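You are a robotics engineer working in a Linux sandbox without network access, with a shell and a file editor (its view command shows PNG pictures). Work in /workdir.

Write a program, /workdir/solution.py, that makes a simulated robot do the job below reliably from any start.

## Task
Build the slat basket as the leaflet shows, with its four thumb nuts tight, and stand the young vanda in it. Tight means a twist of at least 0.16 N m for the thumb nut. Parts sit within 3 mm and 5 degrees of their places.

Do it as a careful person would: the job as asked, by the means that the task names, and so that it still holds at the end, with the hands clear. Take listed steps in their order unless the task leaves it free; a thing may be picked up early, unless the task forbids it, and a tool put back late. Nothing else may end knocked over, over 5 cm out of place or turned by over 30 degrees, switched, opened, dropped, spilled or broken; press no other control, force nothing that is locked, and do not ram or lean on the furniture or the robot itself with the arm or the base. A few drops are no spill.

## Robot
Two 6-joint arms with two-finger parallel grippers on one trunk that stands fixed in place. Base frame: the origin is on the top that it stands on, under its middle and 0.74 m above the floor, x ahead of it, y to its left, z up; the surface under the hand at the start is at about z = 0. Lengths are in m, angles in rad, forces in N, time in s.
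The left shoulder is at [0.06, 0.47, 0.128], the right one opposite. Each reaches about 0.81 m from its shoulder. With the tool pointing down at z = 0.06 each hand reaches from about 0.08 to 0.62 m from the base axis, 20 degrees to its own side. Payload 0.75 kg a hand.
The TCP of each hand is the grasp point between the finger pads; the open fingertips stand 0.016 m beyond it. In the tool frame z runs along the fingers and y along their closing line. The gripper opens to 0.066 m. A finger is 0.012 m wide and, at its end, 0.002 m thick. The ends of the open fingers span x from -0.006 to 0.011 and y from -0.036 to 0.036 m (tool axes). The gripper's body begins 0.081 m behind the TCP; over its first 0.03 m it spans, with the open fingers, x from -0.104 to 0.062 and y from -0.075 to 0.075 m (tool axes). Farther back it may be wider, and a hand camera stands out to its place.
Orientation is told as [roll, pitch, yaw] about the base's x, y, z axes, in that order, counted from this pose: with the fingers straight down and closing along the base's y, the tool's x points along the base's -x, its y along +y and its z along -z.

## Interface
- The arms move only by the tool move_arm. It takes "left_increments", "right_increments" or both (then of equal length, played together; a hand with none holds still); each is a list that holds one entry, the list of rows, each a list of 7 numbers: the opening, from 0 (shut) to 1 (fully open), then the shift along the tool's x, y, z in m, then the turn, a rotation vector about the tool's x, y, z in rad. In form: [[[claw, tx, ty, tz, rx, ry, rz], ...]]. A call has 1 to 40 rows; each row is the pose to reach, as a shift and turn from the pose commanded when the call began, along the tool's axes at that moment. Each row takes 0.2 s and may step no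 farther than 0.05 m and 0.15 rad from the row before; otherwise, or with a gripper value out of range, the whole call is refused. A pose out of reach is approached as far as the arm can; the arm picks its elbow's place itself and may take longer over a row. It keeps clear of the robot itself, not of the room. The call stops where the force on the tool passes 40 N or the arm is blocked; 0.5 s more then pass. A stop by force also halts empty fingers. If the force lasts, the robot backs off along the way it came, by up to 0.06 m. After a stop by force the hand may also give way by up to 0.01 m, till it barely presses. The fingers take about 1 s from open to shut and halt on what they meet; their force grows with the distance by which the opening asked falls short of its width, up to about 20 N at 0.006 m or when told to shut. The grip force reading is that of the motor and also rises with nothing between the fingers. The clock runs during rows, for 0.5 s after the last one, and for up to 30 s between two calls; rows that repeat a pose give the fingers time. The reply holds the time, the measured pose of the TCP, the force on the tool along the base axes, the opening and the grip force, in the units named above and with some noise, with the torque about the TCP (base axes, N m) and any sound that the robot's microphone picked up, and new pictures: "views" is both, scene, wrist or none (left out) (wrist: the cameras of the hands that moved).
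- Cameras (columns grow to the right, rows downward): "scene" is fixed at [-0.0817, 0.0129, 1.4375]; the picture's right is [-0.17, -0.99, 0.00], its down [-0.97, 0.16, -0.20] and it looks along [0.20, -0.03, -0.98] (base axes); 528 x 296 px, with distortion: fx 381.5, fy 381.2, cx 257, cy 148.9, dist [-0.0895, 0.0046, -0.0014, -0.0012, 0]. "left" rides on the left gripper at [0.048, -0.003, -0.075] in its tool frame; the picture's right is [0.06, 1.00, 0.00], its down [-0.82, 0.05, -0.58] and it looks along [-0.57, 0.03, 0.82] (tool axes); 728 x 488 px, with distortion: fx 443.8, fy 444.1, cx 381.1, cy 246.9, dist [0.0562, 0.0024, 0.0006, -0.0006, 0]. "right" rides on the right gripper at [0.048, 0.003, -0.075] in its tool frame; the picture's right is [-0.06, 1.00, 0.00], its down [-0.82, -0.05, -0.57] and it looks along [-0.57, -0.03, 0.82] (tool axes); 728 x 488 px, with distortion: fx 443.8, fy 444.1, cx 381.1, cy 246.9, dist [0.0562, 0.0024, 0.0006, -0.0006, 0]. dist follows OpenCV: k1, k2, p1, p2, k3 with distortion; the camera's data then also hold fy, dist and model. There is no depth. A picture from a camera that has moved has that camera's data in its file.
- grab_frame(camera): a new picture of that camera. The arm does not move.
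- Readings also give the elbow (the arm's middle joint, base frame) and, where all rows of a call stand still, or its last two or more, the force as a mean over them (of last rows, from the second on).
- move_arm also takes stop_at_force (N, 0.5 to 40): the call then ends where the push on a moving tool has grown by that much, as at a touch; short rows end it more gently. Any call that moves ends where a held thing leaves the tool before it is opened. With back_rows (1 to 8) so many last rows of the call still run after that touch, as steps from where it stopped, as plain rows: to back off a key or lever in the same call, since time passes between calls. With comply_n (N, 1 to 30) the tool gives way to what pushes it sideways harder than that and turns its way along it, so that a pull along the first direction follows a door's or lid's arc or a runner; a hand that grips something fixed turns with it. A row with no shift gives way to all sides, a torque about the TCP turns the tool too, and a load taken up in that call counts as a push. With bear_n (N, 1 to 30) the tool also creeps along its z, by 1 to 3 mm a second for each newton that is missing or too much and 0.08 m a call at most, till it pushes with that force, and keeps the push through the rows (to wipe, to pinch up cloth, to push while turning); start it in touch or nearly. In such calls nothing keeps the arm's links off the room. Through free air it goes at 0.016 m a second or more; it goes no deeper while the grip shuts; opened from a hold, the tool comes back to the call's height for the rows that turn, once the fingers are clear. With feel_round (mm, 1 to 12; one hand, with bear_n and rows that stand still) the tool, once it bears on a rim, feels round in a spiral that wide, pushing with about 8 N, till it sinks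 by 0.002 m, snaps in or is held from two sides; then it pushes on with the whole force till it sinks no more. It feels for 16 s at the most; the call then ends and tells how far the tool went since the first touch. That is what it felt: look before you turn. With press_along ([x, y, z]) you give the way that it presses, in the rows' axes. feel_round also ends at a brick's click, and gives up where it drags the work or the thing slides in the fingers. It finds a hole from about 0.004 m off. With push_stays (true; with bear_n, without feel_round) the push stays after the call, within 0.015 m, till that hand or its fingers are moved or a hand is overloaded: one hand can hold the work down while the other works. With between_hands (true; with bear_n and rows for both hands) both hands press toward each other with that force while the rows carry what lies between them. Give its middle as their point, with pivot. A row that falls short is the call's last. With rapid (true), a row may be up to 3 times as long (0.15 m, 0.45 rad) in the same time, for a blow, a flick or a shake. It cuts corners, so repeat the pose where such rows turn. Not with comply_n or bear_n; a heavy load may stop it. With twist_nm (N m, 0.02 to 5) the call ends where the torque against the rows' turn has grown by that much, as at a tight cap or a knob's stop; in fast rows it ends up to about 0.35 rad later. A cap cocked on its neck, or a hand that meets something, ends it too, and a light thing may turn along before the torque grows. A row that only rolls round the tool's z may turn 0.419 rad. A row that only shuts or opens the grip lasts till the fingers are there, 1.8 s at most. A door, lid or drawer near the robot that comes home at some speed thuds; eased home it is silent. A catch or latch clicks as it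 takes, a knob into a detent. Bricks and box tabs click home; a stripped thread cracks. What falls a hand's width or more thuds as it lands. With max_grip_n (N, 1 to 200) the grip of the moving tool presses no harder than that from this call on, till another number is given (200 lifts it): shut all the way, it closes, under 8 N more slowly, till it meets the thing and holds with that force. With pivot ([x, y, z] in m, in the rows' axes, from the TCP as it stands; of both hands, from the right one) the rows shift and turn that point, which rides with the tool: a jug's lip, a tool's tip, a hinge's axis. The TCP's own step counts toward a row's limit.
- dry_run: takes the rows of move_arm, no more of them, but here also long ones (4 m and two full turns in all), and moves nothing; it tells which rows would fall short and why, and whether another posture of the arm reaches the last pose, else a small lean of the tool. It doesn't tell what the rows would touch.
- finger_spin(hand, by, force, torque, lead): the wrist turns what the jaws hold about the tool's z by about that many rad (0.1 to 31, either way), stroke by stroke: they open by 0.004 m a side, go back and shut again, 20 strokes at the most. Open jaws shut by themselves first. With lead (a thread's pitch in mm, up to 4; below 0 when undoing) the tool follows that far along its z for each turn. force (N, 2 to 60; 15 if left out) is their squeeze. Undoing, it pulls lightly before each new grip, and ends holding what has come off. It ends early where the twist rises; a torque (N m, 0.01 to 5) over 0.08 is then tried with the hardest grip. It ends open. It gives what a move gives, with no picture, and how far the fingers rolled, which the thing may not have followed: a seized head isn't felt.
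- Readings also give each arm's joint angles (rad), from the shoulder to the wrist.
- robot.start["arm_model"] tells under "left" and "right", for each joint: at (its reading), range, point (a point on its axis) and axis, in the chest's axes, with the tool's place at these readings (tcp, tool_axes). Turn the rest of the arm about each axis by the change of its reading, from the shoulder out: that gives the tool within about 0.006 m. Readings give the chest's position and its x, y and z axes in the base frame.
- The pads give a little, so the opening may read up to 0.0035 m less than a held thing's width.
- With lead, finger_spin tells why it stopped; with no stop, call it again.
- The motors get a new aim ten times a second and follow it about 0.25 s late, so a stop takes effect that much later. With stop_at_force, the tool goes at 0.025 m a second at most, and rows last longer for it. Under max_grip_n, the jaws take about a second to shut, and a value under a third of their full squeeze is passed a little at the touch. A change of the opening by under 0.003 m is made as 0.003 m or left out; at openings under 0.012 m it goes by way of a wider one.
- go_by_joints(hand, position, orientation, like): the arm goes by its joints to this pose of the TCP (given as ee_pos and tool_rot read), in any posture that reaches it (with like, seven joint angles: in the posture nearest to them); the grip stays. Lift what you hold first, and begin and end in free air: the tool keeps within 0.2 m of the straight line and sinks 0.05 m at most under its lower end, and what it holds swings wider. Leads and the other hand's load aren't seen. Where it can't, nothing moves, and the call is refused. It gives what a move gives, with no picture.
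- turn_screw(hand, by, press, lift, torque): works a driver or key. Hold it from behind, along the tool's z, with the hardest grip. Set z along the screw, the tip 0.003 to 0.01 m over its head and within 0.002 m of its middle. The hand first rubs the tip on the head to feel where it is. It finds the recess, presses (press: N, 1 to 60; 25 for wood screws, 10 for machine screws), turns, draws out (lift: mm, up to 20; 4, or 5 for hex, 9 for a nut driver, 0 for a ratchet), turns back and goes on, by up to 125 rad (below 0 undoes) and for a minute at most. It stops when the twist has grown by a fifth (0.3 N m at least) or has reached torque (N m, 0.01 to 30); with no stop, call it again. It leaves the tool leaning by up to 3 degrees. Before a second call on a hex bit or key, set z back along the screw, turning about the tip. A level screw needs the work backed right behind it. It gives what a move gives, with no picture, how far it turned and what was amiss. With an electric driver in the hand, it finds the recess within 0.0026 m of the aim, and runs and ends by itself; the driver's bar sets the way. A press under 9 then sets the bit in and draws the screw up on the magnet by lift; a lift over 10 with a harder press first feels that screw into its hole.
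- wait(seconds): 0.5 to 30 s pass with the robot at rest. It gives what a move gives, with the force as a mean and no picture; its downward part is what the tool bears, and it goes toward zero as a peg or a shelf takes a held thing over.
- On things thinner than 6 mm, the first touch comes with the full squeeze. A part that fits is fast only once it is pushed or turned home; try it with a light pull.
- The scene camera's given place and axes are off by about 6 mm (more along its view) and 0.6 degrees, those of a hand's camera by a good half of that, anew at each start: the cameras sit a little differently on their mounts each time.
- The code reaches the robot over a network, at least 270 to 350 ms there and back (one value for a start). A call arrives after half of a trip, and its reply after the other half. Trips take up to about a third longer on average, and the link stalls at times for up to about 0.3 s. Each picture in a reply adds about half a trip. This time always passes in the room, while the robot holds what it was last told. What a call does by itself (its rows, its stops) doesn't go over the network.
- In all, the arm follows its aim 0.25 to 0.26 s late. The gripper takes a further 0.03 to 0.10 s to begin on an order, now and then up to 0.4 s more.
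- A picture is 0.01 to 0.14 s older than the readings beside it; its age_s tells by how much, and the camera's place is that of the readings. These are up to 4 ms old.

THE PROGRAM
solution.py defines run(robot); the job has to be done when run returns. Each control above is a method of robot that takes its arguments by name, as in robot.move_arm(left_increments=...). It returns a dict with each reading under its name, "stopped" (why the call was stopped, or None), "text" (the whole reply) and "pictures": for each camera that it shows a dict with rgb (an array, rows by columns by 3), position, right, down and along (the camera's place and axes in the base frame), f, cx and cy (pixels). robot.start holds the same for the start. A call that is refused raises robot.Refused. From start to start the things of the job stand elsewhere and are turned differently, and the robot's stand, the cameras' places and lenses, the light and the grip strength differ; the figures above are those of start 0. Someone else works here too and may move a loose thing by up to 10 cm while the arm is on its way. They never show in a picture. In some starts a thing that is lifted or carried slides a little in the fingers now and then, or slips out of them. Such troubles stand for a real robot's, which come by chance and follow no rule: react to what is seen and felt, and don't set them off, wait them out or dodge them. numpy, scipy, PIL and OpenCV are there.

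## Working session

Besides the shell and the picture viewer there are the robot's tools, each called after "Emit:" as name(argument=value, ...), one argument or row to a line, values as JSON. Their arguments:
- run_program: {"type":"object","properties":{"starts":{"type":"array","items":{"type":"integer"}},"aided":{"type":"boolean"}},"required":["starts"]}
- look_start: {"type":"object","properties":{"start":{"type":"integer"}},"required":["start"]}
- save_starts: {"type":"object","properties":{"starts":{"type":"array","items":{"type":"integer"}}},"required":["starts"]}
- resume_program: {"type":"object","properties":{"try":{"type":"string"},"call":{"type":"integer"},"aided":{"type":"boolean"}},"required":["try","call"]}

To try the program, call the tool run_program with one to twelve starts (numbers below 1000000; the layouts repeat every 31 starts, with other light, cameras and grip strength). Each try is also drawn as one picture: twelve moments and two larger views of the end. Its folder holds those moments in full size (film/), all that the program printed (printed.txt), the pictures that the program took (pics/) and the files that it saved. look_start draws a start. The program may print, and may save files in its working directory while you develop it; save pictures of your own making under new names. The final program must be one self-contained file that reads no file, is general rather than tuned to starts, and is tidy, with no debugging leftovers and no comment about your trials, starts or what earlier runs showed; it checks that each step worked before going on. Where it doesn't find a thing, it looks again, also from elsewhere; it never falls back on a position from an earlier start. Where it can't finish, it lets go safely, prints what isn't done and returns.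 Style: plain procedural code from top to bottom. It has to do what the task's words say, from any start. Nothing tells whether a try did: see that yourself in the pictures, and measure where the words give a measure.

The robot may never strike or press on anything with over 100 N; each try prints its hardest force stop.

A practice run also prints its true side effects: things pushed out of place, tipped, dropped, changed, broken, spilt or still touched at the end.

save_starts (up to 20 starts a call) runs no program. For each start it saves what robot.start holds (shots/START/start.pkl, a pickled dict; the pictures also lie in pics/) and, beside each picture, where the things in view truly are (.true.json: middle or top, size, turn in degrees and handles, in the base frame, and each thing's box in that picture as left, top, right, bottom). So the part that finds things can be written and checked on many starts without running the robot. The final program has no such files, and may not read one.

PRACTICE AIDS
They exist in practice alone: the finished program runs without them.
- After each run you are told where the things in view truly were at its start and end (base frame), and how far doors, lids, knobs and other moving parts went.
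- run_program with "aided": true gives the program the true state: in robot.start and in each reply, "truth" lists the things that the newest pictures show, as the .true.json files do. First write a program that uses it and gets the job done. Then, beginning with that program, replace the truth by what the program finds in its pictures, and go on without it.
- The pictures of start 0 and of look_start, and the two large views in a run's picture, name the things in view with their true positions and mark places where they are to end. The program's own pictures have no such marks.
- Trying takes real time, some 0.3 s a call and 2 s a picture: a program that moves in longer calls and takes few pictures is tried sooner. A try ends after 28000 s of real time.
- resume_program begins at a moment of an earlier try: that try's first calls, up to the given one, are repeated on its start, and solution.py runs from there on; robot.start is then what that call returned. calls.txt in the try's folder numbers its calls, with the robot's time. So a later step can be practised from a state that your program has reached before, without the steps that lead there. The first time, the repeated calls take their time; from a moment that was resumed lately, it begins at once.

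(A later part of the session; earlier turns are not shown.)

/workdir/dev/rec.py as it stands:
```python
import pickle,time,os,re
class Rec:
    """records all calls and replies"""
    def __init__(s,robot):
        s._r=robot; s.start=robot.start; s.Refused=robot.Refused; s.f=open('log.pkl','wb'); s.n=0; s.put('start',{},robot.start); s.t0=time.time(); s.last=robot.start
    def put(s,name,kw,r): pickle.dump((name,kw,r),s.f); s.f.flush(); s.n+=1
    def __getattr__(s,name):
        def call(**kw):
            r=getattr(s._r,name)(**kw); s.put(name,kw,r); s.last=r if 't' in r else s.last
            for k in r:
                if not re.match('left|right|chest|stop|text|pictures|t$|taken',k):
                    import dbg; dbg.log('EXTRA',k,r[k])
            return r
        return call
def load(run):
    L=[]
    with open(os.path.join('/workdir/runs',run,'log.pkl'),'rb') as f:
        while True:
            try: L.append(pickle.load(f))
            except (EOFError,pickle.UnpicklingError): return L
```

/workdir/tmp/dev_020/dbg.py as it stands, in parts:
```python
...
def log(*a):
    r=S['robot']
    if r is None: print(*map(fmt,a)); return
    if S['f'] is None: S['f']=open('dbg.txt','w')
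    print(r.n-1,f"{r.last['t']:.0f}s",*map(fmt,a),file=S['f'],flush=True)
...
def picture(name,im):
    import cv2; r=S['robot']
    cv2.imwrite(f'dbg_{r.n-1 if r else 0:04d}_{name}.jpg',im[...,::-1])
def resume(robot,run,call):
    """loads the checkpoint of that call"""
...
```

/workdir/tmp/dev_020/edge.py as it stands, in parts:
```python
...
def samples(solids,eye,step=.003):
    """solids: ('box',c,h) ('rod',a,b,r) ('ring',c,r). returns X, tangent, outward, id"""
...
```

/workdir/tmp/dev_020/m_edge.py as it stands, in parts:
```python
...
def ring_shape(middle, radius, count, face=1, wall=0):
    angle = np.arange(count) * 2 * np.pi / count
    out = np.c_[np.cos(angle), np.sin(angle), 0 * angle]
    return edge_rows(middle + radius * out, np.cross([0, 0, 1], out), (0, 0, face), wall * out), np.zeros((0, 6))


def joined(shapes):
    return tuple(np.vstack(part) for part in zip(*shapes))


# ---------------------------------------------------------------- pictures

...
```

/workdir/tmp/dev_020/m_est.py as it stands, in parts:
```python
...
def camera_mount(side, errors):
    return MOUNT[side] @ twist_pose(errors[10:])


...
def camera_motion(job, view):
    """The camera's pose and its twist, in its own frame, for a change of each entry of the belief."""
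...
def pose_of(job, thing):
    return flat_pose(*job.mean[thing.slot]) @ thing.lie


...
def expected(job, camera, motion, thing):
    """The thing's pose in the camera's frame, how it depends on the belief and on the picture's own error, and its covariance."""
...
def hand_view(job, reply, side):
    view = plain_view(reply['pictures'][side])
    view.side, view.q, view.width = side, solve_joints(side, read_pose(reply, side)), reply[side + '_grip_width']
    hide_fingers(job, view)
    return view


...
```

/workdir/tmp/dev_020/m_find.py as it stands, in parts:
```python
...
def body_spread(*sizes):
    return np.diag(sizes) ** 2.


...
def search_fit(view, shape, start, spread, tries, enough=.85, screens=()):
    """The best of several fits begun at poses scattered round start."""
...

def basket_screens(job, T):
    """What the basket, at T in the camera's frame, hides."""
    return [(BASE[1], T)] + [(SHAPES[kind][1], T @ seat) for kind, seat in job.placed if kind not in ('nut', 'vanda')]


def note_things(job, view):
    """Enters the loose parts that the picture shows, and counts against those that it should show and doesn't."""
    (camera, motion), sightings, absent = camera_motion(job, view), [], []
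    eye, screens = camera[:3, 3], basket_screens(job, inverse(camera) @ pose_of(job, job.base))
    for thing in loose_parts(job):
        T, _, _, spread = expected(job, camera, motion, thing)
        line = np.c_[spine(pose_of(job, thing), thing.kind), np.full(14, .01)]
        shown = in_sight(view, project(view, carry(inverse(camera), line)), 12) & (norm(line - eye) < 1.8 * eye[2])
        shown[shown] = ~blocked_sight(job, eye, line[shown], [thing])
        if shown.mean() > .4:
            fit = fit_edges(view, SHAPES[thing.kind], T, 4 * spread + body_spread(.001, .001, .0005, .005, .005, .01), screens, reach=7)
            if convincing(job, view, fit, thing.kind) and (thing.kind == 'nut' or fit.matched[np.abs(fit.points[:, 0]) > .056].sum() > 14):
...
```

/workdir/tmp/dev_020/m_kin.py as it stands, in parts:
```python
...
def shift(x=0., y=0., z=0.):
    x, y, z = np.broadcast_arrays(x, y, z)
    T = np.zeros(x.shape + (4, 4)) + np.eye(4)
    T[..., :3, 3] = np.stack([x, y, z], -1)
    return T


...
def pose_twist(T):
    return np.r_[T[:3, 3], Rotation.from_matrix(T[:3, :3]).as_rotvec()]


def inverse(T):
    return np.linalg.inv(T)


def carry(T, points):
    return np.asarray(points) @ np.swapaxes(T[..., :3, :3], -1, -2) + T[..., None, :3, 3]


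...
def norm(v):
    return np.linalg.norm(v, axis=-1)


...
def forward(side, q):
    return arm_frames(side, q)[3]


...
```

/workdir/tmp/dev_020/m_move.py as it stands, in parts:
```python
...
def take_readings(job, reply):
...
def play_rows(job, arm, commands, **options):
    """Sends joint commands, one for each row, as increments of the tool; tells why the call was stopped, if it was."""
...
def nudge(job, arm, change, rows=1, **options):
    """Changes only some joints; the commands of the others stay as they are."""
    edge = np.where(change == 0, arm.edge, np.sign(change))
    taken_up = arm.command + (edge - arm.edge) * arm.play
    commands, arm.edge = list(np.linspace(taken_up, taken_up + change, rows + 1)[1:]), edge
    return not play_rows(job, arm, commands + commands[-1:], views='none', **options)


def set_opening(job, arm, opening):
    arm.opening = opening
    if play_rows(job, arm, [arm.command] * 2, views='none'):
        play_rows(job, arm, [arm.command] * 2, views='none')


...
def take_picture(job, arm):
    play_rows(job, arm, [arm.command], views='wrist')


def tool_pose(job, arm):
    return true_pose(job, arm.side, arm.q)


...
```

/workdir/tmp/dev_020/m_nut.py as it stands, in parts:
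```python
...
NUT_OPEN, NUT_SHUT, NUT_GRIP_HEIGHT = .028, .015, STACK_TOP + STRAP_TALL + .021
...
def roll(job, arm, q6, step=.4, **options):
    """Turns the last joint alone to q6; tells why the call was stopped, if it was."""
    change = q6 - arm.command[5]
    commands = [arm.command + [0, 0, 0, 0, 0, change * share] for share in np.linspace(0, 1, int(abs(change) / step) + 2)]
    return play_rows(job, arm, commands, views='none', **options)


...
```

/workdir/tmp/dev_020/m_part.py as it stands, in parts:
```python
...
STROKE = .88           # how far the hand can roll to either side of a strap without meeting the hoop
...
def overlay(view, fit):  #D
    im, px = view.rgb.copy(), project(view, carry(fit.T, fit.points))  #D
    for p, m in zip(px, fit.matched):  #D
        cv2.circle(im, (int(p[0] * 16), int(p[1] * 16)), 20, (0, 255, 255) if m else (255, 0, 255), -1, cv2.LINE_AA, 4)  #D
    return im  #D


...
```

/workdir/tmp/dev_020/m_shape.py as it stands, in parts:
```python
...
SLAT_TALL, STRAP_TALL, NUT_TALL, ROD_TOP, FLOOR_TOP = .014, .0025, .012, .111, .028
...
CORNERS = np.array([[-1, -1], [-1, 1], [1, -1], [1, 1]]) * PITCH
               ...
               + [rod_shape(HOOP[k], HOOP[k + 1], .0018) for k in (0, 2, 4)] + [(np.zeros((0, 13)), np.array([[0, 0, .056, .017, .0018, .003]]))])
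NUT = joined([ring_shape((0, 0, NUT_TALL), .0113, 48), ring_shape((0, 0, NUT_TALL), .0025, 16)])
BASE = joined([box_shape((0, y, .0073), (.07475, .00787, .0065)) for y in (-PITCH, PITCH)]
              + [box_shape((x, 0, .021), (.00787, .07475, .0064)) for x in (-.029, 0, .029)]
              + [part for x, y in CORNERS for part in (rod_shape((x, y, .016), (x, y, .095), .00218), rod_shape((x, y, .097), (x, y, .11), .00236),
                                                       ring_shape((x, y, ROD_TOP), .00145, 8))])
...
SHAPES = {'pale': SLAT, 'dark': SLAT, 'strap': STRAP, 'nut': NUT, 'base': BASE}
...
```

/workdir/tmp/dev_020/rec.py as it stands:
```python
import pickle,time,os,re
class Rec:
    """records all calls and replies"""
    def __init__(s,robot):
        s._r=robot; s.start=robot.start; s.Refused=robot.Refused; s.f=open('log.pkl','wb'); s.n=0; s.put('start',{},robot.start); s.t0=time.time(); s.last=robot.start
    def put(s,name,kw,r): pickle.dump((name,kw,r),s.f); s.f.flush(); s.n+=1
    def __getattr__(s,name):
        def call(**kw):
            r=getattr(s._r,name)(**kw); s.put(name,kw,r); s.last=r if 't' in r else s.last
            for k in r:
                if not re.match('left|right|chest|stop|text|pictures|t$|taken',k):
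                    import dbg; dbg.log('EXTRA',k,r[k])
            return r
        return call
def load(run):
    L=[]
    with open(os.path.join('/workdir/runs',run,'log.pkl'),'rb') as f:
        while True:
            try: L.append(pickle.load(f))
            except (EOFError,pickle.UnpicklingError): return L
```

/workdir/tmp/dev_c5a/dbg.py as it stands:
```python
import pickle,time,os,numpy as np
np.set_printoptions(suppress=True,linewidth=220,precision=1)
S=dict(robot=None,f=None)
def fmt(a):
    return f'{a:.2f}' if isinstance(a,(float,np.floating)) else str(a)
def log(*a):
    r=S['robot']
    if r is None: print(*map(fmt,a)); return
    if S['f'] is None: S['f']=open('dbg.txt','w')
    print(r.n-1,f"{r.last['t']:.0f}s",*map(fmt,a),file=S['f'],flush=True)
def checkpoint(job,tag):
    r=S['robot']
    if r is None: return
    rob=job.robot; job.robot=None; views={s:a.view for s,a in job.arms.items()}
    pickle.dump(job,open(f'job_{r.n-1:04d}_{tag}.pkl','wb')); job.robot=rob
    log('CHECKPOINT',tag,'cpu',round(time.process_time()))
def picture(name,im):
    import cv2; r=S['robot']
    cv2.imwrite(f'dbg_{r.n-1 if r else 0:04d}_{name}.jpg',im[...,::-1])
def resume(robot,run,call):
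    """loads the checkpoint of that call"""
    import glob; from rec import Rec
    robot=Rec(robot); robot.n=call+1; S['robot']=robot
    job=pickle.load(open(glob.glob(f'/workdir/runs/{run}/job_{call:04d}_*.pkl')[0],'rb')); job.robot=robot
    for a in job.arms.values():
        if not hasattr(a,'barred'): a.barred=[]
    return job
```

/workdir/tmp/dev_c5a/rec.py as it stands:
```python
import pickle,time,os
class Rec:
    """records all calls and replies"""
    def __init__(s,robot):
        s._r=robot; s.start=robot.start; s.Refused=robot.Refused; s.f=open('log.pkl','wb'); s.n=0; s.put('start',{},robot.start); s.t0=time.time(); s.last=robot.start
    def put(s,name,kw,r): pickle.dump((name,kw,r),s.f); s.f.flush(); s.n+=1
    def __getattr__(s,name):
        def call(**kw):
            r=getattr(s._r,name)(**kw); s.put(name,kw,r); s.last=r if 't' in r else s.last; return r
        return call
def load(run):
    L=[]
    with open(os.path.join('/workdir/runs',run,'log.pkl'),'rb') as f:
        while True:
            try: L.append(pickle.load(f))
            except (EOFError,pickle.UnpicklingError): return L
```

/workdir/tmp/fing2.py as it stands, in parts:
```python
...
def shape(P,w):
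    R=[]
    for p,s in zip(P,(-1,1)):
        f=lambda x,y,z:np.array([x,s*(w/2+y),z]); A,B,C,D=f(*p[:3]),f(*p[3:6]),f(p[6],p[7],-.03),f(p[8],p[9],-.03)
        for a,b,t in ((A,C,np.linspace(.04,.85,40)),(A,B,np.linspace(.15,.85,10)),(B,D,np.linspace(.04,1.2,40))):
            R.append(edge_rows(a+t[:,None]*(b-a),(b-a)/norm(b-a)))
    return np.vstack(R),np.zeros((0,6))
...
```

```bash
cd /workdir; cat > dev/lab.py <<'EOF'
from m_job import *
import dbg
def truth(job):
    T=job.robot.last.get('truth') or []
    T=T if isinstance(T,list) else T.get('things',[])
    return [(t['name'][:6],np.array(t['centre'])*1000,t['yaw'],t['tilt']) for t in T if ('nut' in t['name'] or 'strap' in t['name']) and t['centre'][2]>.09]
def nut_in_hand(job,arm):
    mount=camera_mount(arm.side,job.mean[ARM_SLOT[arm.side]])
    fit=search_fit(arm.view,NUT,inverse(mount)@shift(z=.021)@DOWN,body_spread(.003,.003,.003,.004,.004,.004),14,.86)
    return None if not fit else ((mount@fit.T)[:3,3],fit.support,fit)
def centre(job,arm,want):
    for _ in range(5):
        take_picture(job,arm); p,sup,fit=nut_in_hand(job,arm); picture('c',overlay(arm.view,fit))
        log('centre',p*1000,sup,(inverse(pose_of(job,job.base))@tool_pose(job,arm))[:3,3]*1000)
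        e=p-want
        if norm(e[:2])<.0006 and abs(e[2])<.001: return
        T=forward(arm.side,arm.q)@shift(*want)
        J=np.array([(inverse(T)@forward(arm.side,arm.q+d)@shift(*want))[:3,3] for d in np.eye(6)*1e-4]).T*1e4
        js=[1,3,4] if abs(e[2])>.001 else [3,4]
        ch=np.zeros(6); ch[js]=np.linalg.lstsq(J[:len(js),js],e[:len(js)],rcond=None)[0]
        q=arm.q; nudge(job,arm,ch); log('   ch',ch*1000,(arm.q-q)*1000)
def run(robot):
    job=dbg.resume(robot,'020_start0',389); take_readings(job,job.robot.start)
    arm=job.arms['left']; middle=arm.q[5]-STROKE; h=job.arms['right']
    for k in range(4):
        arm.opening=NUT_OPEN; roll(job,arm,middle-.5)
        centre(job,arm,np.array([.002,0,.019]))
        set_opening(job,arm,0.)
        for j in range(13):
            c=arm.command+[0,0,0,0,0,.07*(j>0)]
            play_rows(job,arm,[c],views='wrist' if j%2==0 else 'none')
            r=job.robot.last; n=nut_in_hand(job,arm) if j%2==0 else None
            log(k,j,'M',arm.moment[2]*100,'lag',(arm.command-arm.q)[5]*1000,'w',arm.width*1000,r['left_gripper_force'],n and n[0]*1000,'holderF',h.force,truth(job) if j%2==0 else '')
            if arm.width<.018 or (n and abs(n[0][0]-.002)>.004): break
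EOF
cat > solution.py <<'EOF'
import sys,traceback; sys.path.insert(0,'/workdir/dev')
import dbg,lab
def run(robot):
    try: lab.run(robot)
    except Exception:
        dbg.log(traceback.format_exc()); print('EXC',traceback.format_exc()[-200:])
EOF
cd dev; python3 -c "import lab"; cd ..; (for i in $(seq 20); do sleep 30; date; top -b -n1 | head -12 | tail -6; done) > tmp/top.txt 2>&1 &
```

```text
(no output)
```

Emit:
resume_program(
  try="020_start0",
  call=389,
  aided=true,
)

```text
start 0: the program ran to its end; ended at 1035 s after 95 calls; force stops 0; side effects: sb slat is still touched; sb nut is still touched; picture: runs/021_start0/film.png
truly, at the start (base frame, m): dark slat middle [0.456, -0.209, 0.007], turned -1.0 degrees; dark slat middle [0.429, -0.162, 0.007], turned -1.0 degrees; pale slat middle [0.45, 0.315, 0.007], turned 154.0 degrees; pale slat middle [0.275, 0.216, 0.007], turned 0.0 degrees; pale slat middle [0.337, -0.1, 0.007], turned -16.0 degrees; pale slat middle [0.263, -0.154, 0.007], turned -1.0 degrees; dark slat middle [0.447, 0.196, 0.007], turned -7.0 degrees; dark slat middle [0.221, 0.398, 0.007], turned -175.0 degrees; pale slat middle [0.107, 0.175, 0.007], turned 157.0 degrees; pale slat middle [0.23, -0.295, 0.007], turned 178.0 degrees; pale slat middle [0.214, -0.197, 0.007], turned -3.0 degrees; pale slat middle [0.24, 0.256, 0.007], turned 1.0 degrees; hanger strap middle [0.288, 0.316, 0.03], turned -8.0 degrees; hanger strap middle [0.262, -0.249, 0.03], turned 175.0 degrees; young vanda middle [0.295, -0.412, 0.1], turned -68.0 degrees; thumb nut middle [0.375, 0.144, 0.006], turned -80.0 degrees
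truly, at the end (base frame, m): dark slat middle [0.347, -0.039, 0.063], turned 0.0 degrees; dark slat middle [0.287, 0.021, 0.021], turned -90.0 degrees; pale slat middle [0.406, 0.022, 0.077], turned 90.0 degrees; pale slat middle [0.406, 0.021, 0.049], turned 90.0 degrees; pale slat middle [0.287, 0.02, 0.076], turned -90.0 degrees; pale slat middle [0.287, 0.02, 0.049], turned -90.0 degrees; dark slat middle [0.407, 0.021, 0.021], turned -90.0 degrees; dark slat middle [0.347, 0.081, 0.063], turned -179.0 degrees; pale slat middle [0.346, 0.08, 0.091], turned -180.0 degrees; pale slat middle [0.347, -0.038, 0.09], turned -180.0 degrees; pale slat middle [0.347, -0.039, 0.035], turned 0.0 degrees; pale slat middle [0.346, 0.081, 0.035], turned 0.0 degrees; hanger strap middle [0.347, 0.082, 0.127], turned 0.0 degrees; hanger strap middle [0.347, -0.04, 0.127], turned 0.0 degrees; young vanda middle [0.295, -0.412, 0.1], turned -68.0 degrees; thumb nut middle [0.375, 0.144, 0.006], turned -80.0 degrees
```

```bash
cd /workdir; cut -c1-250 runs/021_start0/dbg.txt | sed "s/array//g; s/'hanger', //g; s/'thumb ', //g" | grep -v EXTRA; sed -n 30,50p tmp/top.txt
```

```text
391 921s centre [ 0.2 -0.8 18.3] 0.95 [ 59.1  58.9 119. ]
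392 922s    ch [ 0.   0.   0.   6.9 -5.6  0. ] [-0.3  0.5 -0.9  7.3  0.6 -0.9]
393 923s centre [ 1.8 -0.8 18.4] 0.93 [ 60.2  59.6 119.1]
394 925s    ch [ 0.   0.   0.   0.2 -3.9  0. ] [  0.5  -0.4   1.1   0.3 -12.1   0.5]
395 926s centre [ 2.3  1.4 18.4] 0.90 [ 61.9  58.2 118.9]
396 927s    ch [0.  0.  0.  0.1 6.6 0. ] [-0.5  0.6  4.6  0.5  0.9 -0.5]
397 928s centre [ 2.  -0.2 16.6] 0.89 [ 60.8  59.3 117.1]
398 930s    ch [ 0.  -4.7  0.  -0.5 -0.1  0. ] [ 1.  -0.4 -0.3 -5.4  4.1  1.4]
399 931s centre [ 1.3 -0.7 17.2] 0.93 [ 60.   59.3 117.9]
400 932s    ch [ 0.  -3.5  0.   2.2 -3.5  0. ] [-0.2 -3.3  0.1  0.7 -2.1 -0.3]
402 935s 0 0 M 3.00 lag -2.20 w 21.80 19.90 [ 1.8  0.2 19.6] holderF [ 0. -1. 20.] [(([345.,  82., 128.]), 1.0, 0), (([346., -39., 128.]), 1.0, 0)]
403 936s 0 1 M 11.00 lag 7.73 w 21.80 19.80 None holderF [ 0.1 -1.1 20.2] 
404 937s 0 2 M 16.00 lag 20.02 w 22.00 20.20 [ 1.9  0.1 19.8] holderF [ 0.4  2.1 17.3] [(([346.,  82., 128.]), 1.0, 0), (([346., -40., 128.]), 1.0, 0)]
405 938s 0 3 M 10.00 lag 11.44 w 22.00 20.60 None holderF [ 0.3  0.6 18.4] 
406 940s 0 4 M 8.00 lag 9.07 w 21.80 20.10 [ 1.8  0.2 20.8] holderF [ 0.6  0.1 19.1] [(([346.,  82., 128.]), 1.0, 0), (([347., -39., 127.]), 1.0, 0)]
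407 941s 0 5 M 6.00 lag 1.67 w 21.70 20.10 None holderF [-0.4 -1.4 19.4] 
408 942s 0 6 M -2.00 lag 1.73 w 21.10 20.10 [ 1.7  0.2 21.4] holderF [-0.7 -0.3 18. ] [(([346.,  82., 127.]), 1.0, 0), (([347., -39., 127.]), 1.0, 0)]
409 943s 0 7 M 5.00 lag 1.25 w 20.60 19.90 None holderF [-0.4  0.4 19.1] 
410 944s 0 8 M 6.00 lag 9.21 w 20.60 20.20 [ 1.7  0.3 21.5] holderF [-0.4 -1.9 18.4] [(([346.,  82., 128.]), 1.0, 0), (([347., -39., 127.]), 1.0, 0)]
411 945s 0 9 M 24.00 lag 25.95 w 20.50 19.70 None holderF [ 0.3  0.1 17.9] 
412 946s 0 10 M 2.00 lag 5.93 w 20.60 20.40 [ 1.4  0.3 21.2] holderF [ 0.  -0.3 19.1] [(([346.,  82., 127.]), 1.0, 0), (([347., -39., 127.]), 1.0, 0)]
413 947s 0 11 M 8.00 lag 5.93 w 20.50 20.00 None holderF [ 0.1  0.5 19.3] 
414 948s 0 12 M 0.00 lag 0.68 w 20.50 19.70 [ 1.5  0.3 21. ] holderF [-0.4  0.3 17.8] [(([346.,  82., 128.]), 1.0, 0), (([347., -39., 127.]), 1.0, 0)]
416 952s centre [ 3.6  0.8 22.4] 0.90 [ 63.   59.4 122.6]
417 953s    ch [ 0.   6.5  0.  -6.1  4.5  0. ] [-0.6  6.6 -2.5 -9.6 15.8  0. ]
418 954s centre [ 1.1 -1.5 19.4] 0.90 [ 59.7  59.8 119.9]
419 956s    ch [ 0.   0.   0.   2.1 -7.7  0. ] [ 0.5  3.  -3.4  0.8 -9.   0.5]
420 957s centre [ 1.8  1.1 18.9] 0.90 [ 61.8  58.1 119.5]
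421 958s    ch [0.  0.  0.  1.9 4.6 0. ] [-0.5 -0.2  0.3  8.7  1.8 -1.1]
422 959s centre [ 3.4  0.4 19.1] 0.87 [ 62.6  59.4 119.4]
423 961s    ch [ 0.   0.   0.  -5.6  3.3  0. ] [  0.3  -1.3   2.5 -11.7   1.6   1.1]
424 962s centre [ 1.1  0.1 18.6] 0.89 [ 60.3  58.6 119.2]
425 963s    ch [ 0.   0.   0.   4.1 -0.7  0. ] [ 0.   0.1  0.9  7.3 -4.8 -0.5]
427 966s 1 0 M -2.00 lag -0.36 w 20.60 19.60 [ 2.7  0.1 18.7] holderF [-0.7 -0.1 18.4] [(([346.,  82., 127.]), 1.0, 0), (([347., -39., 127.]), 1.0, 0)]
428 967s 1 1 M 8.00 lag 10.04 w 20.60 19.50 None holderF [ 0.3  0.  18.2] 
429 968s 1 2 M 4.00 lag 14.13 w 20.60 19.90 [ 2.7  0.1 18.7] holderF [ 0.8 -0.5 19. ] [(([346.,  82., 127.]), 1.0, 0), (([347., -39., 127.]), 1.0, 0)]
430 969s 1 3 M 11.00 lag 9.44 w 20.60 20.00 None holderF [ 0.1  0.2 18.6] 
431 970s 1 4 M 7.00 lag 7.10 w 20.60 20.30 [ 2.7  0.1 18.7] holderF [-0.5  0.1 19.3] [(([346.,  82., 127.]), 1.0, 0), (([347., -39., 127.]), 1.0, 0)]
432 971s 1 5 M 5.00 lag 12.14 w 20.60 19.80 None holderF [-0.2  0.1 18.9] 
433 972s 1 6 M 8.00 lag 10.40 w 20.60 20.20 [ 2.5  0.2 19.1] holderF [ 0.6  0.1 20.3] [(([346.,  82., 127.]), 1.0, 0), (([347., -39., 127.]), 1.0, 0)]
434 974s 1 7 M 11.00 lag 15.64 w 20.60 19.70 None holderF [-0.1 -0.7 18.6] 
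435 975s 1 8 M 9.00 lag 12.52 w 20.60 19.80 [ 2.7  0.2 18.8] holderF [ 1.3  0.2 19.3] [(([346.,  82., 127.]), 1.0, 0), (([347., -39., 127.]), 1.0, 0)]
436 976s 1 9 M 14.00 lag 16.05 w 20.60 20.50 None holderF [ 0.3  0.4 18.9] 
437 977s 1 10 M 14.00 lag 15.75 w 20.60 19.60 [ 2.9  0.2 18.4] holderF [-0.4  0.1 19.6] [(([346.,  82., 127.]), 1.0, 0), (([347., -39., 127.]), 1.0, 0)]
438 978s 1 11 M 15.00 lag 19.75 w 20.60 20.00 None holderF [ 0.3 -0.1 20.2] 
439 979s 1 12 M 15.00 lag 17.96 w 20.60 20.00 [ 3.   0.2 18.2] holderF [-0.4  0.8 19. ] [(([346.,  82., 127.]), 1.0, 0), (([347., -39., 127.]), 1.0, 0)]
441 982s centre [ 2.3  1.1 17.5] 0.91 [ 61.7  58.4 117.9]
442 984s    ch [ 0.  -2.9  0.   0.1  5.8  0. ] [ 0.5 -1.9  3.3 -0.5 13.2 -0.5]
443 985s centre [ 1.7 -1.9 18.1] 0.91 [ 59.7  61.  118.4]
444 986s    ch [ 0.   0.   0.  -0.8 -8.8  0. ] [  0.1  -2.5  -0.6  -6.7 -11.7  -4.4]
445 987s centre [ 1.   0.9 19.7] 0.92 [ 60.5  58.2 120.3]
446 989s    ch [0.  0.  0.  5.5 3.  0. ] [-0.4 -1.3  0.3  6.8 -0.6 -0.9]
447 990s centre [ 2.2  0.7 20.5] 0.90 [ 61.3  59.  121.2]
448 992s    ch [ 0.   3.   0.  -0.3  2.8  0. ] [ 0.4 -0.5  5.3 -0.8  0.6  0.4]
449 993s centre [ 2.  -0.8 19.2] 0.90 [ 60.5  60.1 119.8]
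450 994s    ch [ 0.   0.   0.  -0.7 -3.8  0. ] [-0.   1.7 -1.2 -0.7 -3.4  1. ]
452 996s 2 0 M -6.00 lag -1.90 w 20.60 19.50 [ 2.   0.2 19. ] holderF [ 0.   0.2 18.7] [(([346.,  82., 127.]), 1.0, 0), (([347., -39., 127.]), 1.0, 0)]
453 998s 2 1 M 13.00 lag 21.16 w 20.60 20.50 None holderF [ 0.7 -0.6 19.2] 
454 999s 2 2 M 17.00 lag 17.08 w 20.50 20.30 [ 1.8  0.1 18.8] holderF [ 0.3  0.3 19.4] [(([346.,  82., 127.]), 1.0, 0), (([347., -39., 127.]), 1.0, 0)]
455 1000s 2 3 M 23.00 lag 26.02 w 20.50 19.90 None holderF [ 0.6  0.1 19.5] 
456 1001s 2 4 M 22.00 lag 22.93 w 20.50 19.90 [ 1.7  0.1 18.9] holderF [-0.1  0.9 18.5] [(([346.,  82., 127.]), 1.0, 0), (([347., -39., 127.]), 1.0, 0)]
457 1002s 2 5 M 25.00 lag 30.49 w 20.50 20.00 None holderF [ 0.5  0.  19.6] 
458 1003s 2 6 M 25.00 lag 30.76 w 20.50 20.10 [ 1.4  0.2 19.2] holderF [ 0.1  0.4 19.5] [(([346.,  82., 127.]), 1.0, 0), (([347., -39., 127.]), 1.0, 0)]
459 1004s 2 7 M 26.00 lag 29.62 w 20.50 20.50 None holderF [-0.2  0.1 19.8] 
460 1006s 2 8 M 30.00 lag 31.63 w 20.60 20.00 [ 1.3  0.2 19.2] holderF [ 0.1 -0.7 18.7] [(([346.,  82., 127.]), 1.0, 0), (([347., -39., 127.]), 1.0, 0)]
461 1007s 2 9 M 31.00 lag 37.95 w 20.60 20.10 None holderF [ 0.6  0.5 19.6] 
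462 1008s 2 10 M 35.00 lag 41.95 w 20.60 20.50 [ 1.4  0.3 18.7] holderF [ 0.   0.5 18.9] [(([346.,  82., 127.]), 1.0, 0), (([347., -39., 127.]), 1.0, 0)]
463 1009s 2 11 M 38.00 lag 41.56 w 20.60 20.30 None holderF [ 0.  -0.3 18.5] 
464 1010s 2 12 M 27.00 lag 34.54 w 21.10 19.90 [ 0.7  0.3 18.6] holderF [-0.7  0.9 19. ] [(([347.,  82., 127.]), 0.0, 0), (([347., -39., 127.]), 0.0, 0)]
466 1013s centre [ 0.6  0.6 18.2] 0.94 [ 60.7  57.2 118.5]
467 1015s    ch [0.  0.  0.  7.  1.2 0. ] [-0.1  0.8 -1.6 14.3  8.6  0.9]
468 1016s centre [ 3.2 -1.6 18.3] 0.93 [ 61.9  60.2 118.5]
469 1017s    ch [ 0.   0.   0.  -6.9 -5.8  0. ] [-0.  -0.6  0.9 -7.5 -5.7 -0.5]
470 1018s centre [ 1.9  0.  18. ] 0.92 [ 61.4  58.4 118.5]
472 1021s 3 0 M 0.00 lag -2.77 w 21.10 19.90 [ 1.7  0.2 18.3] holderF [ 0.2 -0.8 19.9] [(([347.,  82., 127.]), 0.0, 0), (([347., -39., 127.]), 0.0, 0)]
473 1022s 3 1 M 27.00 lag 33.09 w 21.40 19.80 None holderF [-0.9  0.6 18.9] 
474 1023s 3 2 M 24.00 lag 27.73 w 21.70 20.10 [ 2.7  0.1 17.9] holderF [ 0.   0.8 18.3] [(([347.,  82., 127.]), 0.0, 0), (([347., -39., 127.]), 0.0, 0)]
475 1024s 3 3 M 21.00 lag 26.48 w 21.80 20.20 None holderF [ 0.1  0.1 17.6] 
476 1025s 3 4 M 18.00 lag 25.52 w 22.00 20.20 [ 2.5  0.1 17.9] holderF [-0.5  0.3 18.7] [(([347.,  82., 127.]), 0.0, 0), (([347., -39., 127.]), 0.0, 0)]
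477 1027s 3 5 M 14.00 lag 15.66 w 22.00 20.10 None holderF [ 0.1  0.1 18.9] 
478 1028s 3 6 M 8.00 lag 13.34 w 21.80 19.90 [ 1.9  0.2 18.3] holderF [-0.3  0.3 19.6] [(([347.,  82., 127.]), 0.0, 0), (([347., -39., 127.]), 0.0, 0)]
479 1029s 3 7 M 6.00 lag 6.75 w 21.70 20.10 None holderF [-0.9  0.  19.3] 
480 1030s 3 8 M 1.00 lag 6.44 w 21.40 19.90 [ 1.8  0.2 18.1] holderF [ 0.8  0.3 19.5] [(([347.,  82., 127.]), 0.0, 0), (([347., -39., 127.]), 0.0, 0)]
481 1031s 3 9 M 0.00 lag 1.11 w 20.80 20.00 None holderF [-0.2  0.  19.5] 
482 1032s 3 10 M 17.00 lag 19.79 w 20.60 20.80 [ 1.9  0.2 17.7] holderF [-0.7  1.5 18.8] [(([347.,  82., 127.]), 0.0, 0), (([347., -39., 127.]), 0.0, 0)]
483 1033s 3 11 M 31.00 lag 41.10 w 20.60 19.50 None holderF [ 0.1  0.3 18.9] 
484 1034s 3 12 M 34.00 lag 34.37 w 20.90 20.40 [ 1.   0.3 17.6] holderF [ 0.   0.1 18.2] [(([347.,  82., 127.]), 0.0, 0), (([347., -40., 127.]), 0.0, 0)]
  PID USER      PR  NI    VIRT    RES    SHR S  %CPU  %MEM     TIME+ COMMAND
    1 root      10 -10   66068  13620  10072 S   0.0   0.3   1:23.62 process_a+
    2 root      20   0       0      0      0 S   0.0   0.0   0:00.00 kthreadd
    3 root      20   0       0      0      0 S   0.0   0.0   0:00.00 pool_work+
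    4 root       0 -20       0      0      0 I   0.0   0.0   0:00.00 kworker/R+
    5 root       0 -20       0      0      0 I   0.0   0.0   0:00.00 kworker/R+
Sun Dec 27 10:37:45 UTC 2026
  PID USER      PR  NI    VIRT    RES    SHR S  %CPU  %MEM     TIME+ COMMAND
    1 root      10 -10   66068  13620  10072 S   0.0   0.3   1:23.69 process_a+
    2 root      20   0       0      0      0 S   0.0   0.0   0:00.00 kthreadd
    3 root      20   0       0      0      0 S   0.0   0.0   0:00.00 pool_work+
    4 root       0 -20       0      0      0 I   0.0   0.0   0:00.00 kworker/R+
    5 root       0 -20       0      0      0 I   0.0   0.0   0:00.00 kworker/R+
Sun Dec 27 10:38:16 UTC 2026
  PID USER      PR  NI    VIRT    RES    SHR S  %CPU  %MEM     TIME+ COMMAND
  439 root      20   0   22116  16420   5556 S   4.9   0.4   1:53.00 python3.13
    1 root      10 -10   66068  13620  10072 S   0.0   0.3   1:23.76 process_a+
    2 root      20   0       0      0      0 S   0.0   0.0   0:00.00 kthreadd
    3 root      20   0       0      0      0 S   0.0   0.0   0:00.00 pool_work+
    4 root       0 -20       0      0      0 I   0.0   0.0   0:00.00 kworker/R+
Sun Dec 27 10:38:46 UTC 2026
```

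```bash
cd /workdir; grep -c EXTRA runs/021_start0/dbg.txt; grep EXTRA runs/021_start0/dbg.txt | cut -c1-60 | awk '{print $4}' | sort | uniq -c; grep -h "LOST\|EXTRA\|take .* False" runs/020_*/dbg.txt | cut -c1-120
python3 - <<'EOF'
import sys; sys.path.insert(0,'/workdir/dev')
from rec import load
import numpy as np,glob
for d in sorted(glob.glob('/workdir/runs/0[12][01]_*')):
    L=load(d.split('/')[-1])
    print(d[-10:],[round(float(np.median([r[s+'_gripper_force'] for n,k,r in L if 't' in r and .012<r[s+'_grip_width']<.017 and r[s+'_gripper_force']>8] or [0])),1) for s in('left','right')])
EOF
```

```text
95
     95 truth
30 137s take left dark 15 False [ 0.1 -0.1  0.1]
217 565s LOST pale 0.00 [ 83.5 180.4  67.2]
512 1276s EXTRA heard thud
238 611s LOST strap 0.00 [240.9 447.9  63.4]
113 308s take left pale 8 False [ 0.  -0.   0.1]
010_start0 [0.0, 0.0]
011_start0 [20.0, 20.1]
11_start13 [33.0, 0.0]
011_start2 [27.9, 27.9]
011_start3 [24.1, 0.0]
011_start5 [25.0, 25.0]
011_start7 [33.0, 33.1]
020_start0 [20.0, 20.0]
20_start13 [33.0, 0.0]
020_start2 [28.1, 28.0]
020_start3 [24.0, 24.0]
020_start7 [33.0, 33.0]
020_start8 [25.9, 26.1]
021_start0 [0.0, 0.0]
```

```bash
cd /workdir; python3 - <<'EOF'
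p='dev/m_edge.py'; s=open(p).read()
s=s.replace('''# ---------------------------------------------------------------- pictures''','''def moved_shape(shape, T, step=1):
    """The shape moved by T, whose turn is a multiple of a right angle, with every step-th of its edge samples."""
    rows, boxes, R = shape[0][::step], shape[1], T[:3, :3]
    return (np.hstack([carry(T, rows[:, :3]), (rows[:, 3:12].reshape(-1, 3) @ R.T).reshape(-1, 9), rows[:, 12:]]),
            np.hstack([carry(T, boxes[:, :3]), np.abs(boxes[:, 3:] @ R.T)]))


# ---------------------------------------------------------------- pictures''')
open(p,'w').write(s)
p='dev/m_shape.py'; s=open(p).read()
s=s.replace("NUT = joined([ring_shape((0, 0, NUT_TALL), .0113, 48), ring_shape((0, 0, NUT_TALL), .0025, 16)])",
"NUT = (joined([ring_shape((0, 0, NUT_TALL), .0113, 48), ring_shape((0, 0, NUT_TALL), .0025, 16)])[0], np.array([[0, 0, .0058, .0085, .0085, .0058]]))")
open(p,'w').write(s)
p='dev/m_find.py'; s=open(p).read()
a=s.index('def basket_screens'); b=s.index('def note_things')
s=s[:a]+'''def basket_shape(job):
    """The base with what has been put on it; these parts have some play and count less."""
    return joined([BASE] + [moved_shape(SHAPES[kind], seat, 2) for kind, seat in job.placed if kind != 'vanda'])


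'''+s[b:]
s=s.replace("eye, screens = camera[:3, 3], basket_screens(job, inverse(camera) @ pose_of(job, job.base))","eye, screens = camera[:3, 3], [(basket_shape(job)[1], inverse(camera) @ pose_of(job, job.base))]")
open(p,'w').write(s)
p='dev/m_rods.py'; s=open(p).read()
s=s.replace("basket_screens(job, T)","[(basket_shape(job)[1], T)]")
open(p,'w').write(s)
EOF
cat > tmp/t30.py <<'EOF'
import sys; sys.path.insert(0,'/workdir/dev')
from tu import *
from m_job import *
import dbg
np.set_printoptions(suppress=True,linewidth=220,precision=1)
rows=[]
for run in sys.argv[1:]:
    F=pickle.load(open(f'/workdir/runs/{run}/basket_fits.pkl','rb')); L=rec.load(run); print('==',run)
    for f in F:
        job=Record(mean=f['mean'],cover=f['cover'],placed=f['placed'],base=Record(slot=f['slot'],lie=np.eye(4)))
        k=f['n']
        while f['side'] not in L[k][2]['pictures']: k-=1
        view=hand_view(job,L[k][2],f['side'])
        T,_,_,spread=expected(job,*camera_motion(job,view),job.base); doubt=f['doubt']
        spread=4*spread+doubt*body_spread(.0005,.0005,.0003,.002,.002,.004)
        t=time.time(); fit=search_fit(view,basket_shape(job),T,spread,1+8*(doubt>1),.75,list(f['screens'])); t=time.time()-t
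        o=f['old']
        if not fit: print(f['n'],len(f['placed']),'none'); continue
        d=pose_twist(inverse(T)@fit.T)*1000
        top=lambda A:carry(inverse(T)@A,np.c_[CORNERS,np.full(4,.111)])[:,:2]*1000-CORNERS*1000
        print(f['n'],len(f['placed']),f['load'] and f['load'].kind,doubt,'new',fit.count,round(fit.support,2),d,'| old',o and (o[1],round(float(o[2]),2)),o and pose_twist(inverse(T)@o[0])*1000,'tipdiff',o and round(np.abs(top(fit.T)-top(o[0])).max(),1),round(t,2))
        cv2.imwrite(f'/workdir/runs/{run}/dbg_{f["n"]:04d}_whole.jpg',overlay(view,fit)[...,::-1])
EOF
python3 tmp/t30.py 020_start8 020_start2
```

```text
== 020_start8
36 0 dark 1.0 new 236 0.97 [ 0.1  0.3 -0.5  2.6 -2.9 -1.9] | old (236, 0.97) [ 0.1  0.3 -0.5  2.6 -2.9 -1.9] tipdiff 0.0 0.02
47 0 None 2 new 1047 0.89 [-0.6  1.2  0.1  1.7  0.9 -3.2] | old (1047, 0.89) [-0.6  1.2  0.1  1.7  0.9 -3.2] tipdiff 0.0 0.04
55 1 dark 1.0 new 294 0.98 [-0.5 -1.7  0.3 -4.1 -0.6 -0.5] | old (222, 0.99) [-0.6 -1.5  0.2 -6.9  5.8 -1.3] tipdiff 0.6 0.03
71 1 None 2 new 1105 0.88 [ 0.1 -0.7  0.2 -1.1 -1.2 -3.8] | old (988, 0.89) [ 0.1 -0.6 -0.1  0.3 -0.4 -3.8] tipdiff 0.0 0.05
78 2 pale 1.0 new 354 0.98 [ 0.4 -0.1  0.8 -4.3 -1.8 -3.4] | old (340, 0.99) [ 0.4 -0.1  0.5  0.2 -0.4 -1.9] tipdiff 0.5 0.03
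87 2 None 2 new 1073 0.82 [-0.6  2.5  0.3 -1.6 -0.5 -1.7] | old (841, 0.85) [-0.6  2.6  0.1 -1.2  0.4 -1.4] tipdiff 0.1 0.05
95 3 pale 1.0 new 271 0.99 [-0.4  1.   0.1  2.9  3.4  0.1] | old (242, 0.98) [-0.3  1.1 -0.2 -6.6  2.4 -2.2] tipdiff 1.3 0.03
106 3 None 2 new 1072 0.82 [ 1.   1.2  0.3 -1.  -2.4 -2.9] | old (770, 0.84) [ 1.   1.2  0.1 -1.7 -1.4 -3.3] tipdiff 0.2 0.05
113 4 pale 1.0 new 244 0.97 [ 0.2  0.5  0.2 -9.3  1.6  3.8] | old (207, 0.96) [ 0.3 -0.   0.1 -1.  -3.9  1.6] tipdiff 1.5 0.03
129 4 None 2 new 1056 0.8 [-0.2  0.5 -0.1 -1.6  1.8 -1.1] | old (708, 0.89) [-0.2  0.6 -0.  -1.   1.  -1.5] tipdiff 0.1 0.05
137 5 pale 1.0 new 293 0.96 [-0.  -0.8  0.4 -2.5 -1.9 -1.6] | old (207, 0.99) [-0.2 -1.2  0.6 -0.9  4.8 -0.1] tipdiff 0.6 0.03
153 5 None 2 new 981 0.76 [-0.4  0.3 -0.2  0.8 -2.8 -3.6] | old (646, 0.84) [-0.4  0.2 -0.2  0.2 -2.7 -3.2] tipdiff 0.1 0.06
160 6 dark 1.0 new 311 0.94 [ 0.3  0.2 -0.1  0.8 -5.2  3.4] | old (258, 0.95) [ 0.2 -0.2 -0.1  8.1  1.7  4.6] tipdiff 1.3 0.03
167 6 None 2 new 1062 0.81 [-0.4  0.1  0.1  0.8 -1.6 -2.6] | old (622, 0.86) [-0.6 -0.   0.3 -0.4  0.6 -2.3] tipdiff 0.1 0.06
175 7 dark 1.0 new 276 0.95 [ 0.   1.1  0.4 15.1 -1.8  2.6] | old (223, 1.0) [ 0.   0.9 -0.2 -7.5  2.9 -3. ] tipdiff 2.7 0.03
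191 7 None 2 new 976 0.85 [-1.1  1.4  0.6  2.   0.8 -0.5] | old (584, 0.92) [-1.   1.4  0.4  1.7  0.7  0.1] tipdiff 0.1 0.06
198 8 pale 1.0 new 258 0.96 [ 0.3  0.2 -0.2 -0.3  1.  -1.5] | old (206, 0.96) [ 0.4  0.1 -0.1 -2.3 -3.1 -1.2] tipdiff 0.4 0.03
207 8 None 2 new 1078 0.77 [-0.2  0.1  0.1 -3.5  1.6  0.6] | old (542, 0.87) [-0.3  0.2 -0.1  0.5  2.3 -0.2] tipdiff 0.4 0.06
215 9 pale 1.0 new 307 0.9 [-0.2 -0.9  0.1  7.7 -0.4  4. ] | old (211, 0.98) [-0.3 -0.6  0.2 -0.5  5.1  1. ] tipdiff 1.4 0.03
224 9 None 2 new 1066 0.73 [ 0.  -0.3  0.1  4.9 -2.2  6.5] | old (518, 0.79) [ 0.1 -0.4 -0.3  1.3 -3.4  6.1] tipdiff 0.3 0.63
231 10 pale 1.0 new 327 0.93 [ 0.2 -0.   0.  -5.5 -2.9  0.4] | old (249, 0.95) [ 0.2 -0.3 -0.3 11.6 -1.3  3.8] tipdiff 2.4 0.04
240 10 None 2 new 1005 0.73 [-0.8 -0.4  0.2  2.2  0.6 -3.5] | old (490, 0.77) [-1.2  2.4  1.4 30.   4.4 -0.7] tipdiff 0.5 0.65
248 11 pale 1.0 new 298 0.98 [ 0.  -2.6  0.2  0.6  4.7 -2.8] | old (240, 0.97) [  0.1  -2.7  -0.2 -12.6   3.7  -5.2] tipdiff 1.5 0.04
263 11 None 2 new 1084 0.77 [ 0.2  0.5  0.2  2.3 -0.6 -4. ] | old (487, 0.85) [ 0.1  0.3  0.1 -0.6 -0.2 -3.4] tipdiff 0.2 0.08
265 12 None 2 new 1076 0.82 [ 0.7 -0.5 -0.   3.6 -1.8  0. ] | old (384, 0.83) [ 0.9 -0.8 -0.2 -0.7 -3.5 -0.4] tipdiff 0.2 0.09
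274 12 None 2 new 1006 0.79 [  1.2   0.6  -0.4   7.   -2.5 -10. ] | old (473, 0.77) [ 0.6  4.5  1.1 46.1  6.8 -1.6] tipdiff 1.0 0.08
283 12 strap 1.0 new 293 0.78 [ -0.2  -3.3  -0.4  -1.2   1.  -10.4] | old (200, 0.76) [ -0.    5.1  -0.2 -23.9   0.3  -4.8] tipdiff 11.3 0.05
299 12 None 2 new 1040 0.68 [  0.4  -9.3  -0.2   2.6  -3.4 -10. ] | old None None tipdiff None 0.74
300 12 None 30 new 1125 0.68 [ 0.4 -8.9 -0.4  6.1 -4.7 -9.6] | old None None tipdiff None 0.75
301 12 None 300 new 1121 0.75 [ 0.2 -8.8 -0.1  7.8  0.3 -6.7] | old (423, 0.66) [-0.  -6.4  0.4 26.8 -1.7 -1.2] tipdiff 0.7 0.75
302 12 None 2 new 1047 0.73 [-0.1 -2.5 -0.4  5.5 -0.7 -7.9] | old (479, 0.68) [-0.2 -3.  -0.2 -1.7  1.8 -5. ] tipdiff 0.5 0.72
303 12 None 2 new 1010 0.73 [-0.2 -0.8  0.2  4.9  1.  -4.5] | old (449, 0.67) [-0.3 -1.1 -0.1 -1.3  0.5 -3.6] tipdiff 0.4 0.69
313 12 strap 1.0 new 184 0.66 [ 0.3  0.3 -1.  -6.9  2.6 -6.8] | old None None tipdiff None 0.04
321 12 None 2 new 1074 0.69 [ 0.8 -0.1 -0.2 -0.5  0.6 -2.4] | old (462, 0.77) [ 0.6 -0.4 -0.  -4.2  1.2 -1.9] tipdiff 0.1 0.68
== 020_start2
36 0 dark 1.0 new 244 1.0 [ 0.1 -0.9  1.  -2.2 -4.7 -0.1] | old (244, 1.0) [ 0.1 -0.9  1.  -2.2 -4.7 -0.1] tipdiff 0.0 0.02
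52 0 None 2 new 877 0.84 [ 0.8  0.1  0.7 -3.7 -4.9  3.1] | old (877, 0.84) [ 0.8  0.1  0.7 -3.7 -4.9  3.1] tipdiff 0.0 0.04
60 1 dark 1.0 new 244 1.0 [-0.5  0.   0.2  9.6 11.   4.2] | old (192, 0.99) [-0.4  0.7  0.3 -0.8  5.   0.4] tipdiff 2.1 0.03
76 1 None 2 new 1105 0.85 [-0.2  0.1  0.1 -0.9  4.5  5.2] | old (974, 0.85) [-0.2 -0.  -0.1 -2.5  4.2  5. ] tipdiff 0.1 0.05
84 2 pale 1.0 new 375 0.95 [  0.8  -1.1  -0.5 -16.   -7.9   0.3] | old (344, 0.97) [  0.6  -0.9  -0.9 -12.5  -6.4  -0.2] tipdiff 0.3 0.03
99 2 pale 1.0 new 377 0.99 [ 0.8 -0.6  0.2 -6.9 -9.4 -0.7] | old (351, 0.99) [ 0.7 -0.6 -0.  -4.6 -8.2 -1. ] tipdiff 0.2 0.03
111 2 None 2 new 1072 0.82 [ 0.1  0.   0.2 -5.5 -4.9  3. ] | old (859, 0.85) [ 0.1 -0.   0.3 -5.4 -4.   3.3] tipdiff 0.1 0.05
120 3 pale 1.0 new 261 0.95 [ 0.   1.7  0.1 -5.5  1.   2.7] | old (209, 0.92) [-0.1  1.5 -0.1 -4.6  2.7  3.1] tipdiff 0.4 0.03
129 3 None 2 new 1011 0.77 [-0.4  0.6  0.2  1.6 -1.1 10.1] | old (696, 0.77) [-0.6  0.6  0.4  2.1  2.   9.4] tipdiff 0.2 0.05
137 4 pale 1.0 new 299 0.97 [  0.1  -0.7   0.8  -3.3 -10.7  -1.3] | old (227, 0.97) [-0.1 -1.   0.7 -3.7 -4.2 -1. ] tipdiff 0.5 0.03
145 4 None 2 new 1021 0.78 [ 0.6  0.3  0.3 -3.9 -3.2  2.7] | old (672, 0.86) [ 0.5  0.1  0.5 -4.7 -2.1  2.4] tipdiff 0.1 0.06
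153 5 pale 1.0 new 229 1.0 [-0.1  0.1  1.9 -5.8 11.8 -1.2] | old (158, 1.0) [ 0.8  0.   0.2 -1.7  2.3  1.2] tipdiff 0.7 0.03
166 5 None 2 new 1061 0.78 [1.7 0.4 0.2 2.5 0.5 6.6] | old (674, 0.83) [ 1.8  0.1 -0.3 -3.6 -1.2  5.2] tipdiff 0.4 0.06
174 6 dark 1.0 new 296 0.87 [ 0.5  0.4 -0.9  2.   2.3  0.6] | old (157, 0.89) [  0.8   0.6  -0.5  -5.1 -14.3  -0.1] tipdiff 1.5 0.04
189 6 None 2 new 1061 0.84 [ 0.   0.8 -0.4 -1.2 -3.5  4.8] | old (639, 0.91) [-0.2  0.8 -0.1 -0.7 -4.5  3.9] tipdiff 0.4 0.06
197 7 dark 1.0 new 332 0.97 [ -0.1   0.7   0.1 -10.4   9.1   0.1] | old (262, 0.98) [ 0.   0.4 -0.1 -9.6  5.1  1.5] tipdiff 0.4 0.04
214 7 None 2 new 852 0.73 [-0.  -0.6 -0.5 -3.   1.1 -0.7] | old (486, 0.92) [-0.3 -0.7  0.2 -3.8  2.8 -0.4] tipdiff 0.1 0.46
222 8 pale 1.0 new 310 0.9 [  0.1  -0.1  -0.9 -15.1   1.5   6.1] | old (212, 0.94) [  0.5  -0.9   0.2 -12.1  -2.6   4.9] tipdiff 1.2 0.04
231 8 None 2 new 1043 0.76 [-0.3 -0.6  0.3 -9.8 -4.1  3.5] | old (576, 0.85) [-0.5 -0.5 -0.2 -5.7 -2.   3.6] tipdiff 0.4 0.06
239 9 pale 1.0 new 249 0.99 [ 0.3  0.9  0.1 -2.   3.4 -1.3] | old (166, 1.0) [ 0.3  0.3 -0.1  0.2  3.9 -0. ] tipdiff 1.0 0.03
254 9 None 2 new 1100 0.74 [ 0.8 -0.  -0.1 -2.6 -0.5  6.6] | old (587, 0.83) [ 0.5  0.1  0.7 -2.2  2.1  5.9] tipdiff 0.1 0.61
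262 10 pale 1.0 new 326 0.9 [  0.   -0.7   0.5 -10.1   0.9  -3.3] | old (256, 0.96) [ 0.2 -0.5  0.1  1.7 -3.3 -0.7] tipdiff 1.3 0.04
273 10 None 2 new 1066 0.79 [ 0.3  0.1 -0.4 -1.3 -2.7 -0.6] | old (514, 0.92) [ 0.2 -0.   0.1 -1.5 -4.1 -1.5] tipdiff 0.3 0.08
280 11 pale 1.0 new 277 0.89 [-0.6  0.9 -0.7  5.7 -7.3  3.7] | old (104, 0.96) [-0.4 -0.  -0.9  1.  -4.5  3.4] tipdiff 0.5 0.04
287 11 None 2 new 1036 0.8 [ 1.   0.1 -1.4 -3.5 -5.2 -2.4] | old (371, 0.78) [-1.5  3.4  2.1 19.9 -2.8 16.4] tipdiff 3.4 0.08
295 12 strap 1.0 new 277 0.84 [  2.6  -4.4  -0.2  -8.8 -12.7 -18.7] | old (202, 0.77) [  2.5   4.1  -0.5 -15.1  -6.  -17.8] tipdiff 9.3 0.05
354 12 strap 1.0 new 278 0.73 [  1.8  -5.9   1.1 -51.3   7.1 -80.8] | old (220, 0.79) [  2.6  -1.   -0.2  19.2  -1.1 -61.5] tipdiff 4.2 0.05
363 12 None 2 new 996 0.81 [  0.2 -14.2  -1.3  -2.4  -1.2  -1.1] | old None None tipdiff None 0.31
364 12 None 30 new 1048 0.38 [  0.3   1.   -0.8 -10.4  -8.8  -2.4] | old None None tipdiff None 0.69
365 12 None 300 new 989 0.75 [ -0.2 -14.7  -1.4  -7.8  -6.7  -1.6] | old (368, 0.67) [ -1.9  -4.4   1.2 -17.   68.7   4.6] tipdiff 11.7 0.65
366 12 None 2 new 1089 0.44 [ -1.9  -6.3  -3.6 -43.9  11.6  15.9] | old None None tipdiff None 0.7
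367 12 None 30 new 1008 0.46 [ 2.2 -2.3 -1.6 14.9 -3.7 -1.9] | old None None tipdiff None 0.66
368 12 None 300 new 1023 0.55 [  2.3  -9.9  -0.7 -34.4  -5.  -34.9] | old None None tipdiff None 0.72
401 12 strap 1.0 new 273 0.5 [  1.3   7.6  -1.1 -47.2  -6.1 -47.4] | old None None tipdiff None 0.04
410 12 None 2 new 967 0.37 [  1.4  -3.   -0.5 -42.2   3.2 -25. ] | old None None tipdiff None 0.69
411 12 None 30 new 1139 0.36 [   1.3  -11.8   -3.9 -103.2   19.5  -13.2] | old (335, 0.71) [  1.3 -10.5  -0.   -2.7   2.   -1. ] tipdiff 11.0 0.72
412 12 None 2 new 865 0.75 [ 0.3  0.2 -0.4  0.6  3.2  5.1] | old (260, 0.75) [-0.1 -0.1  0.3 -2.9 -0.3  1.3] tipdiff 1.0 0.08
413 12 None 2 new 1080 0.74 [ 0.4  0.  -0.6  1.  -0.2  1.7] | old (436, 0.71) [ 0.3 -0.7  0.6 -7.1 -0.2 -1.2] tipdiff 0.4 0.8
```

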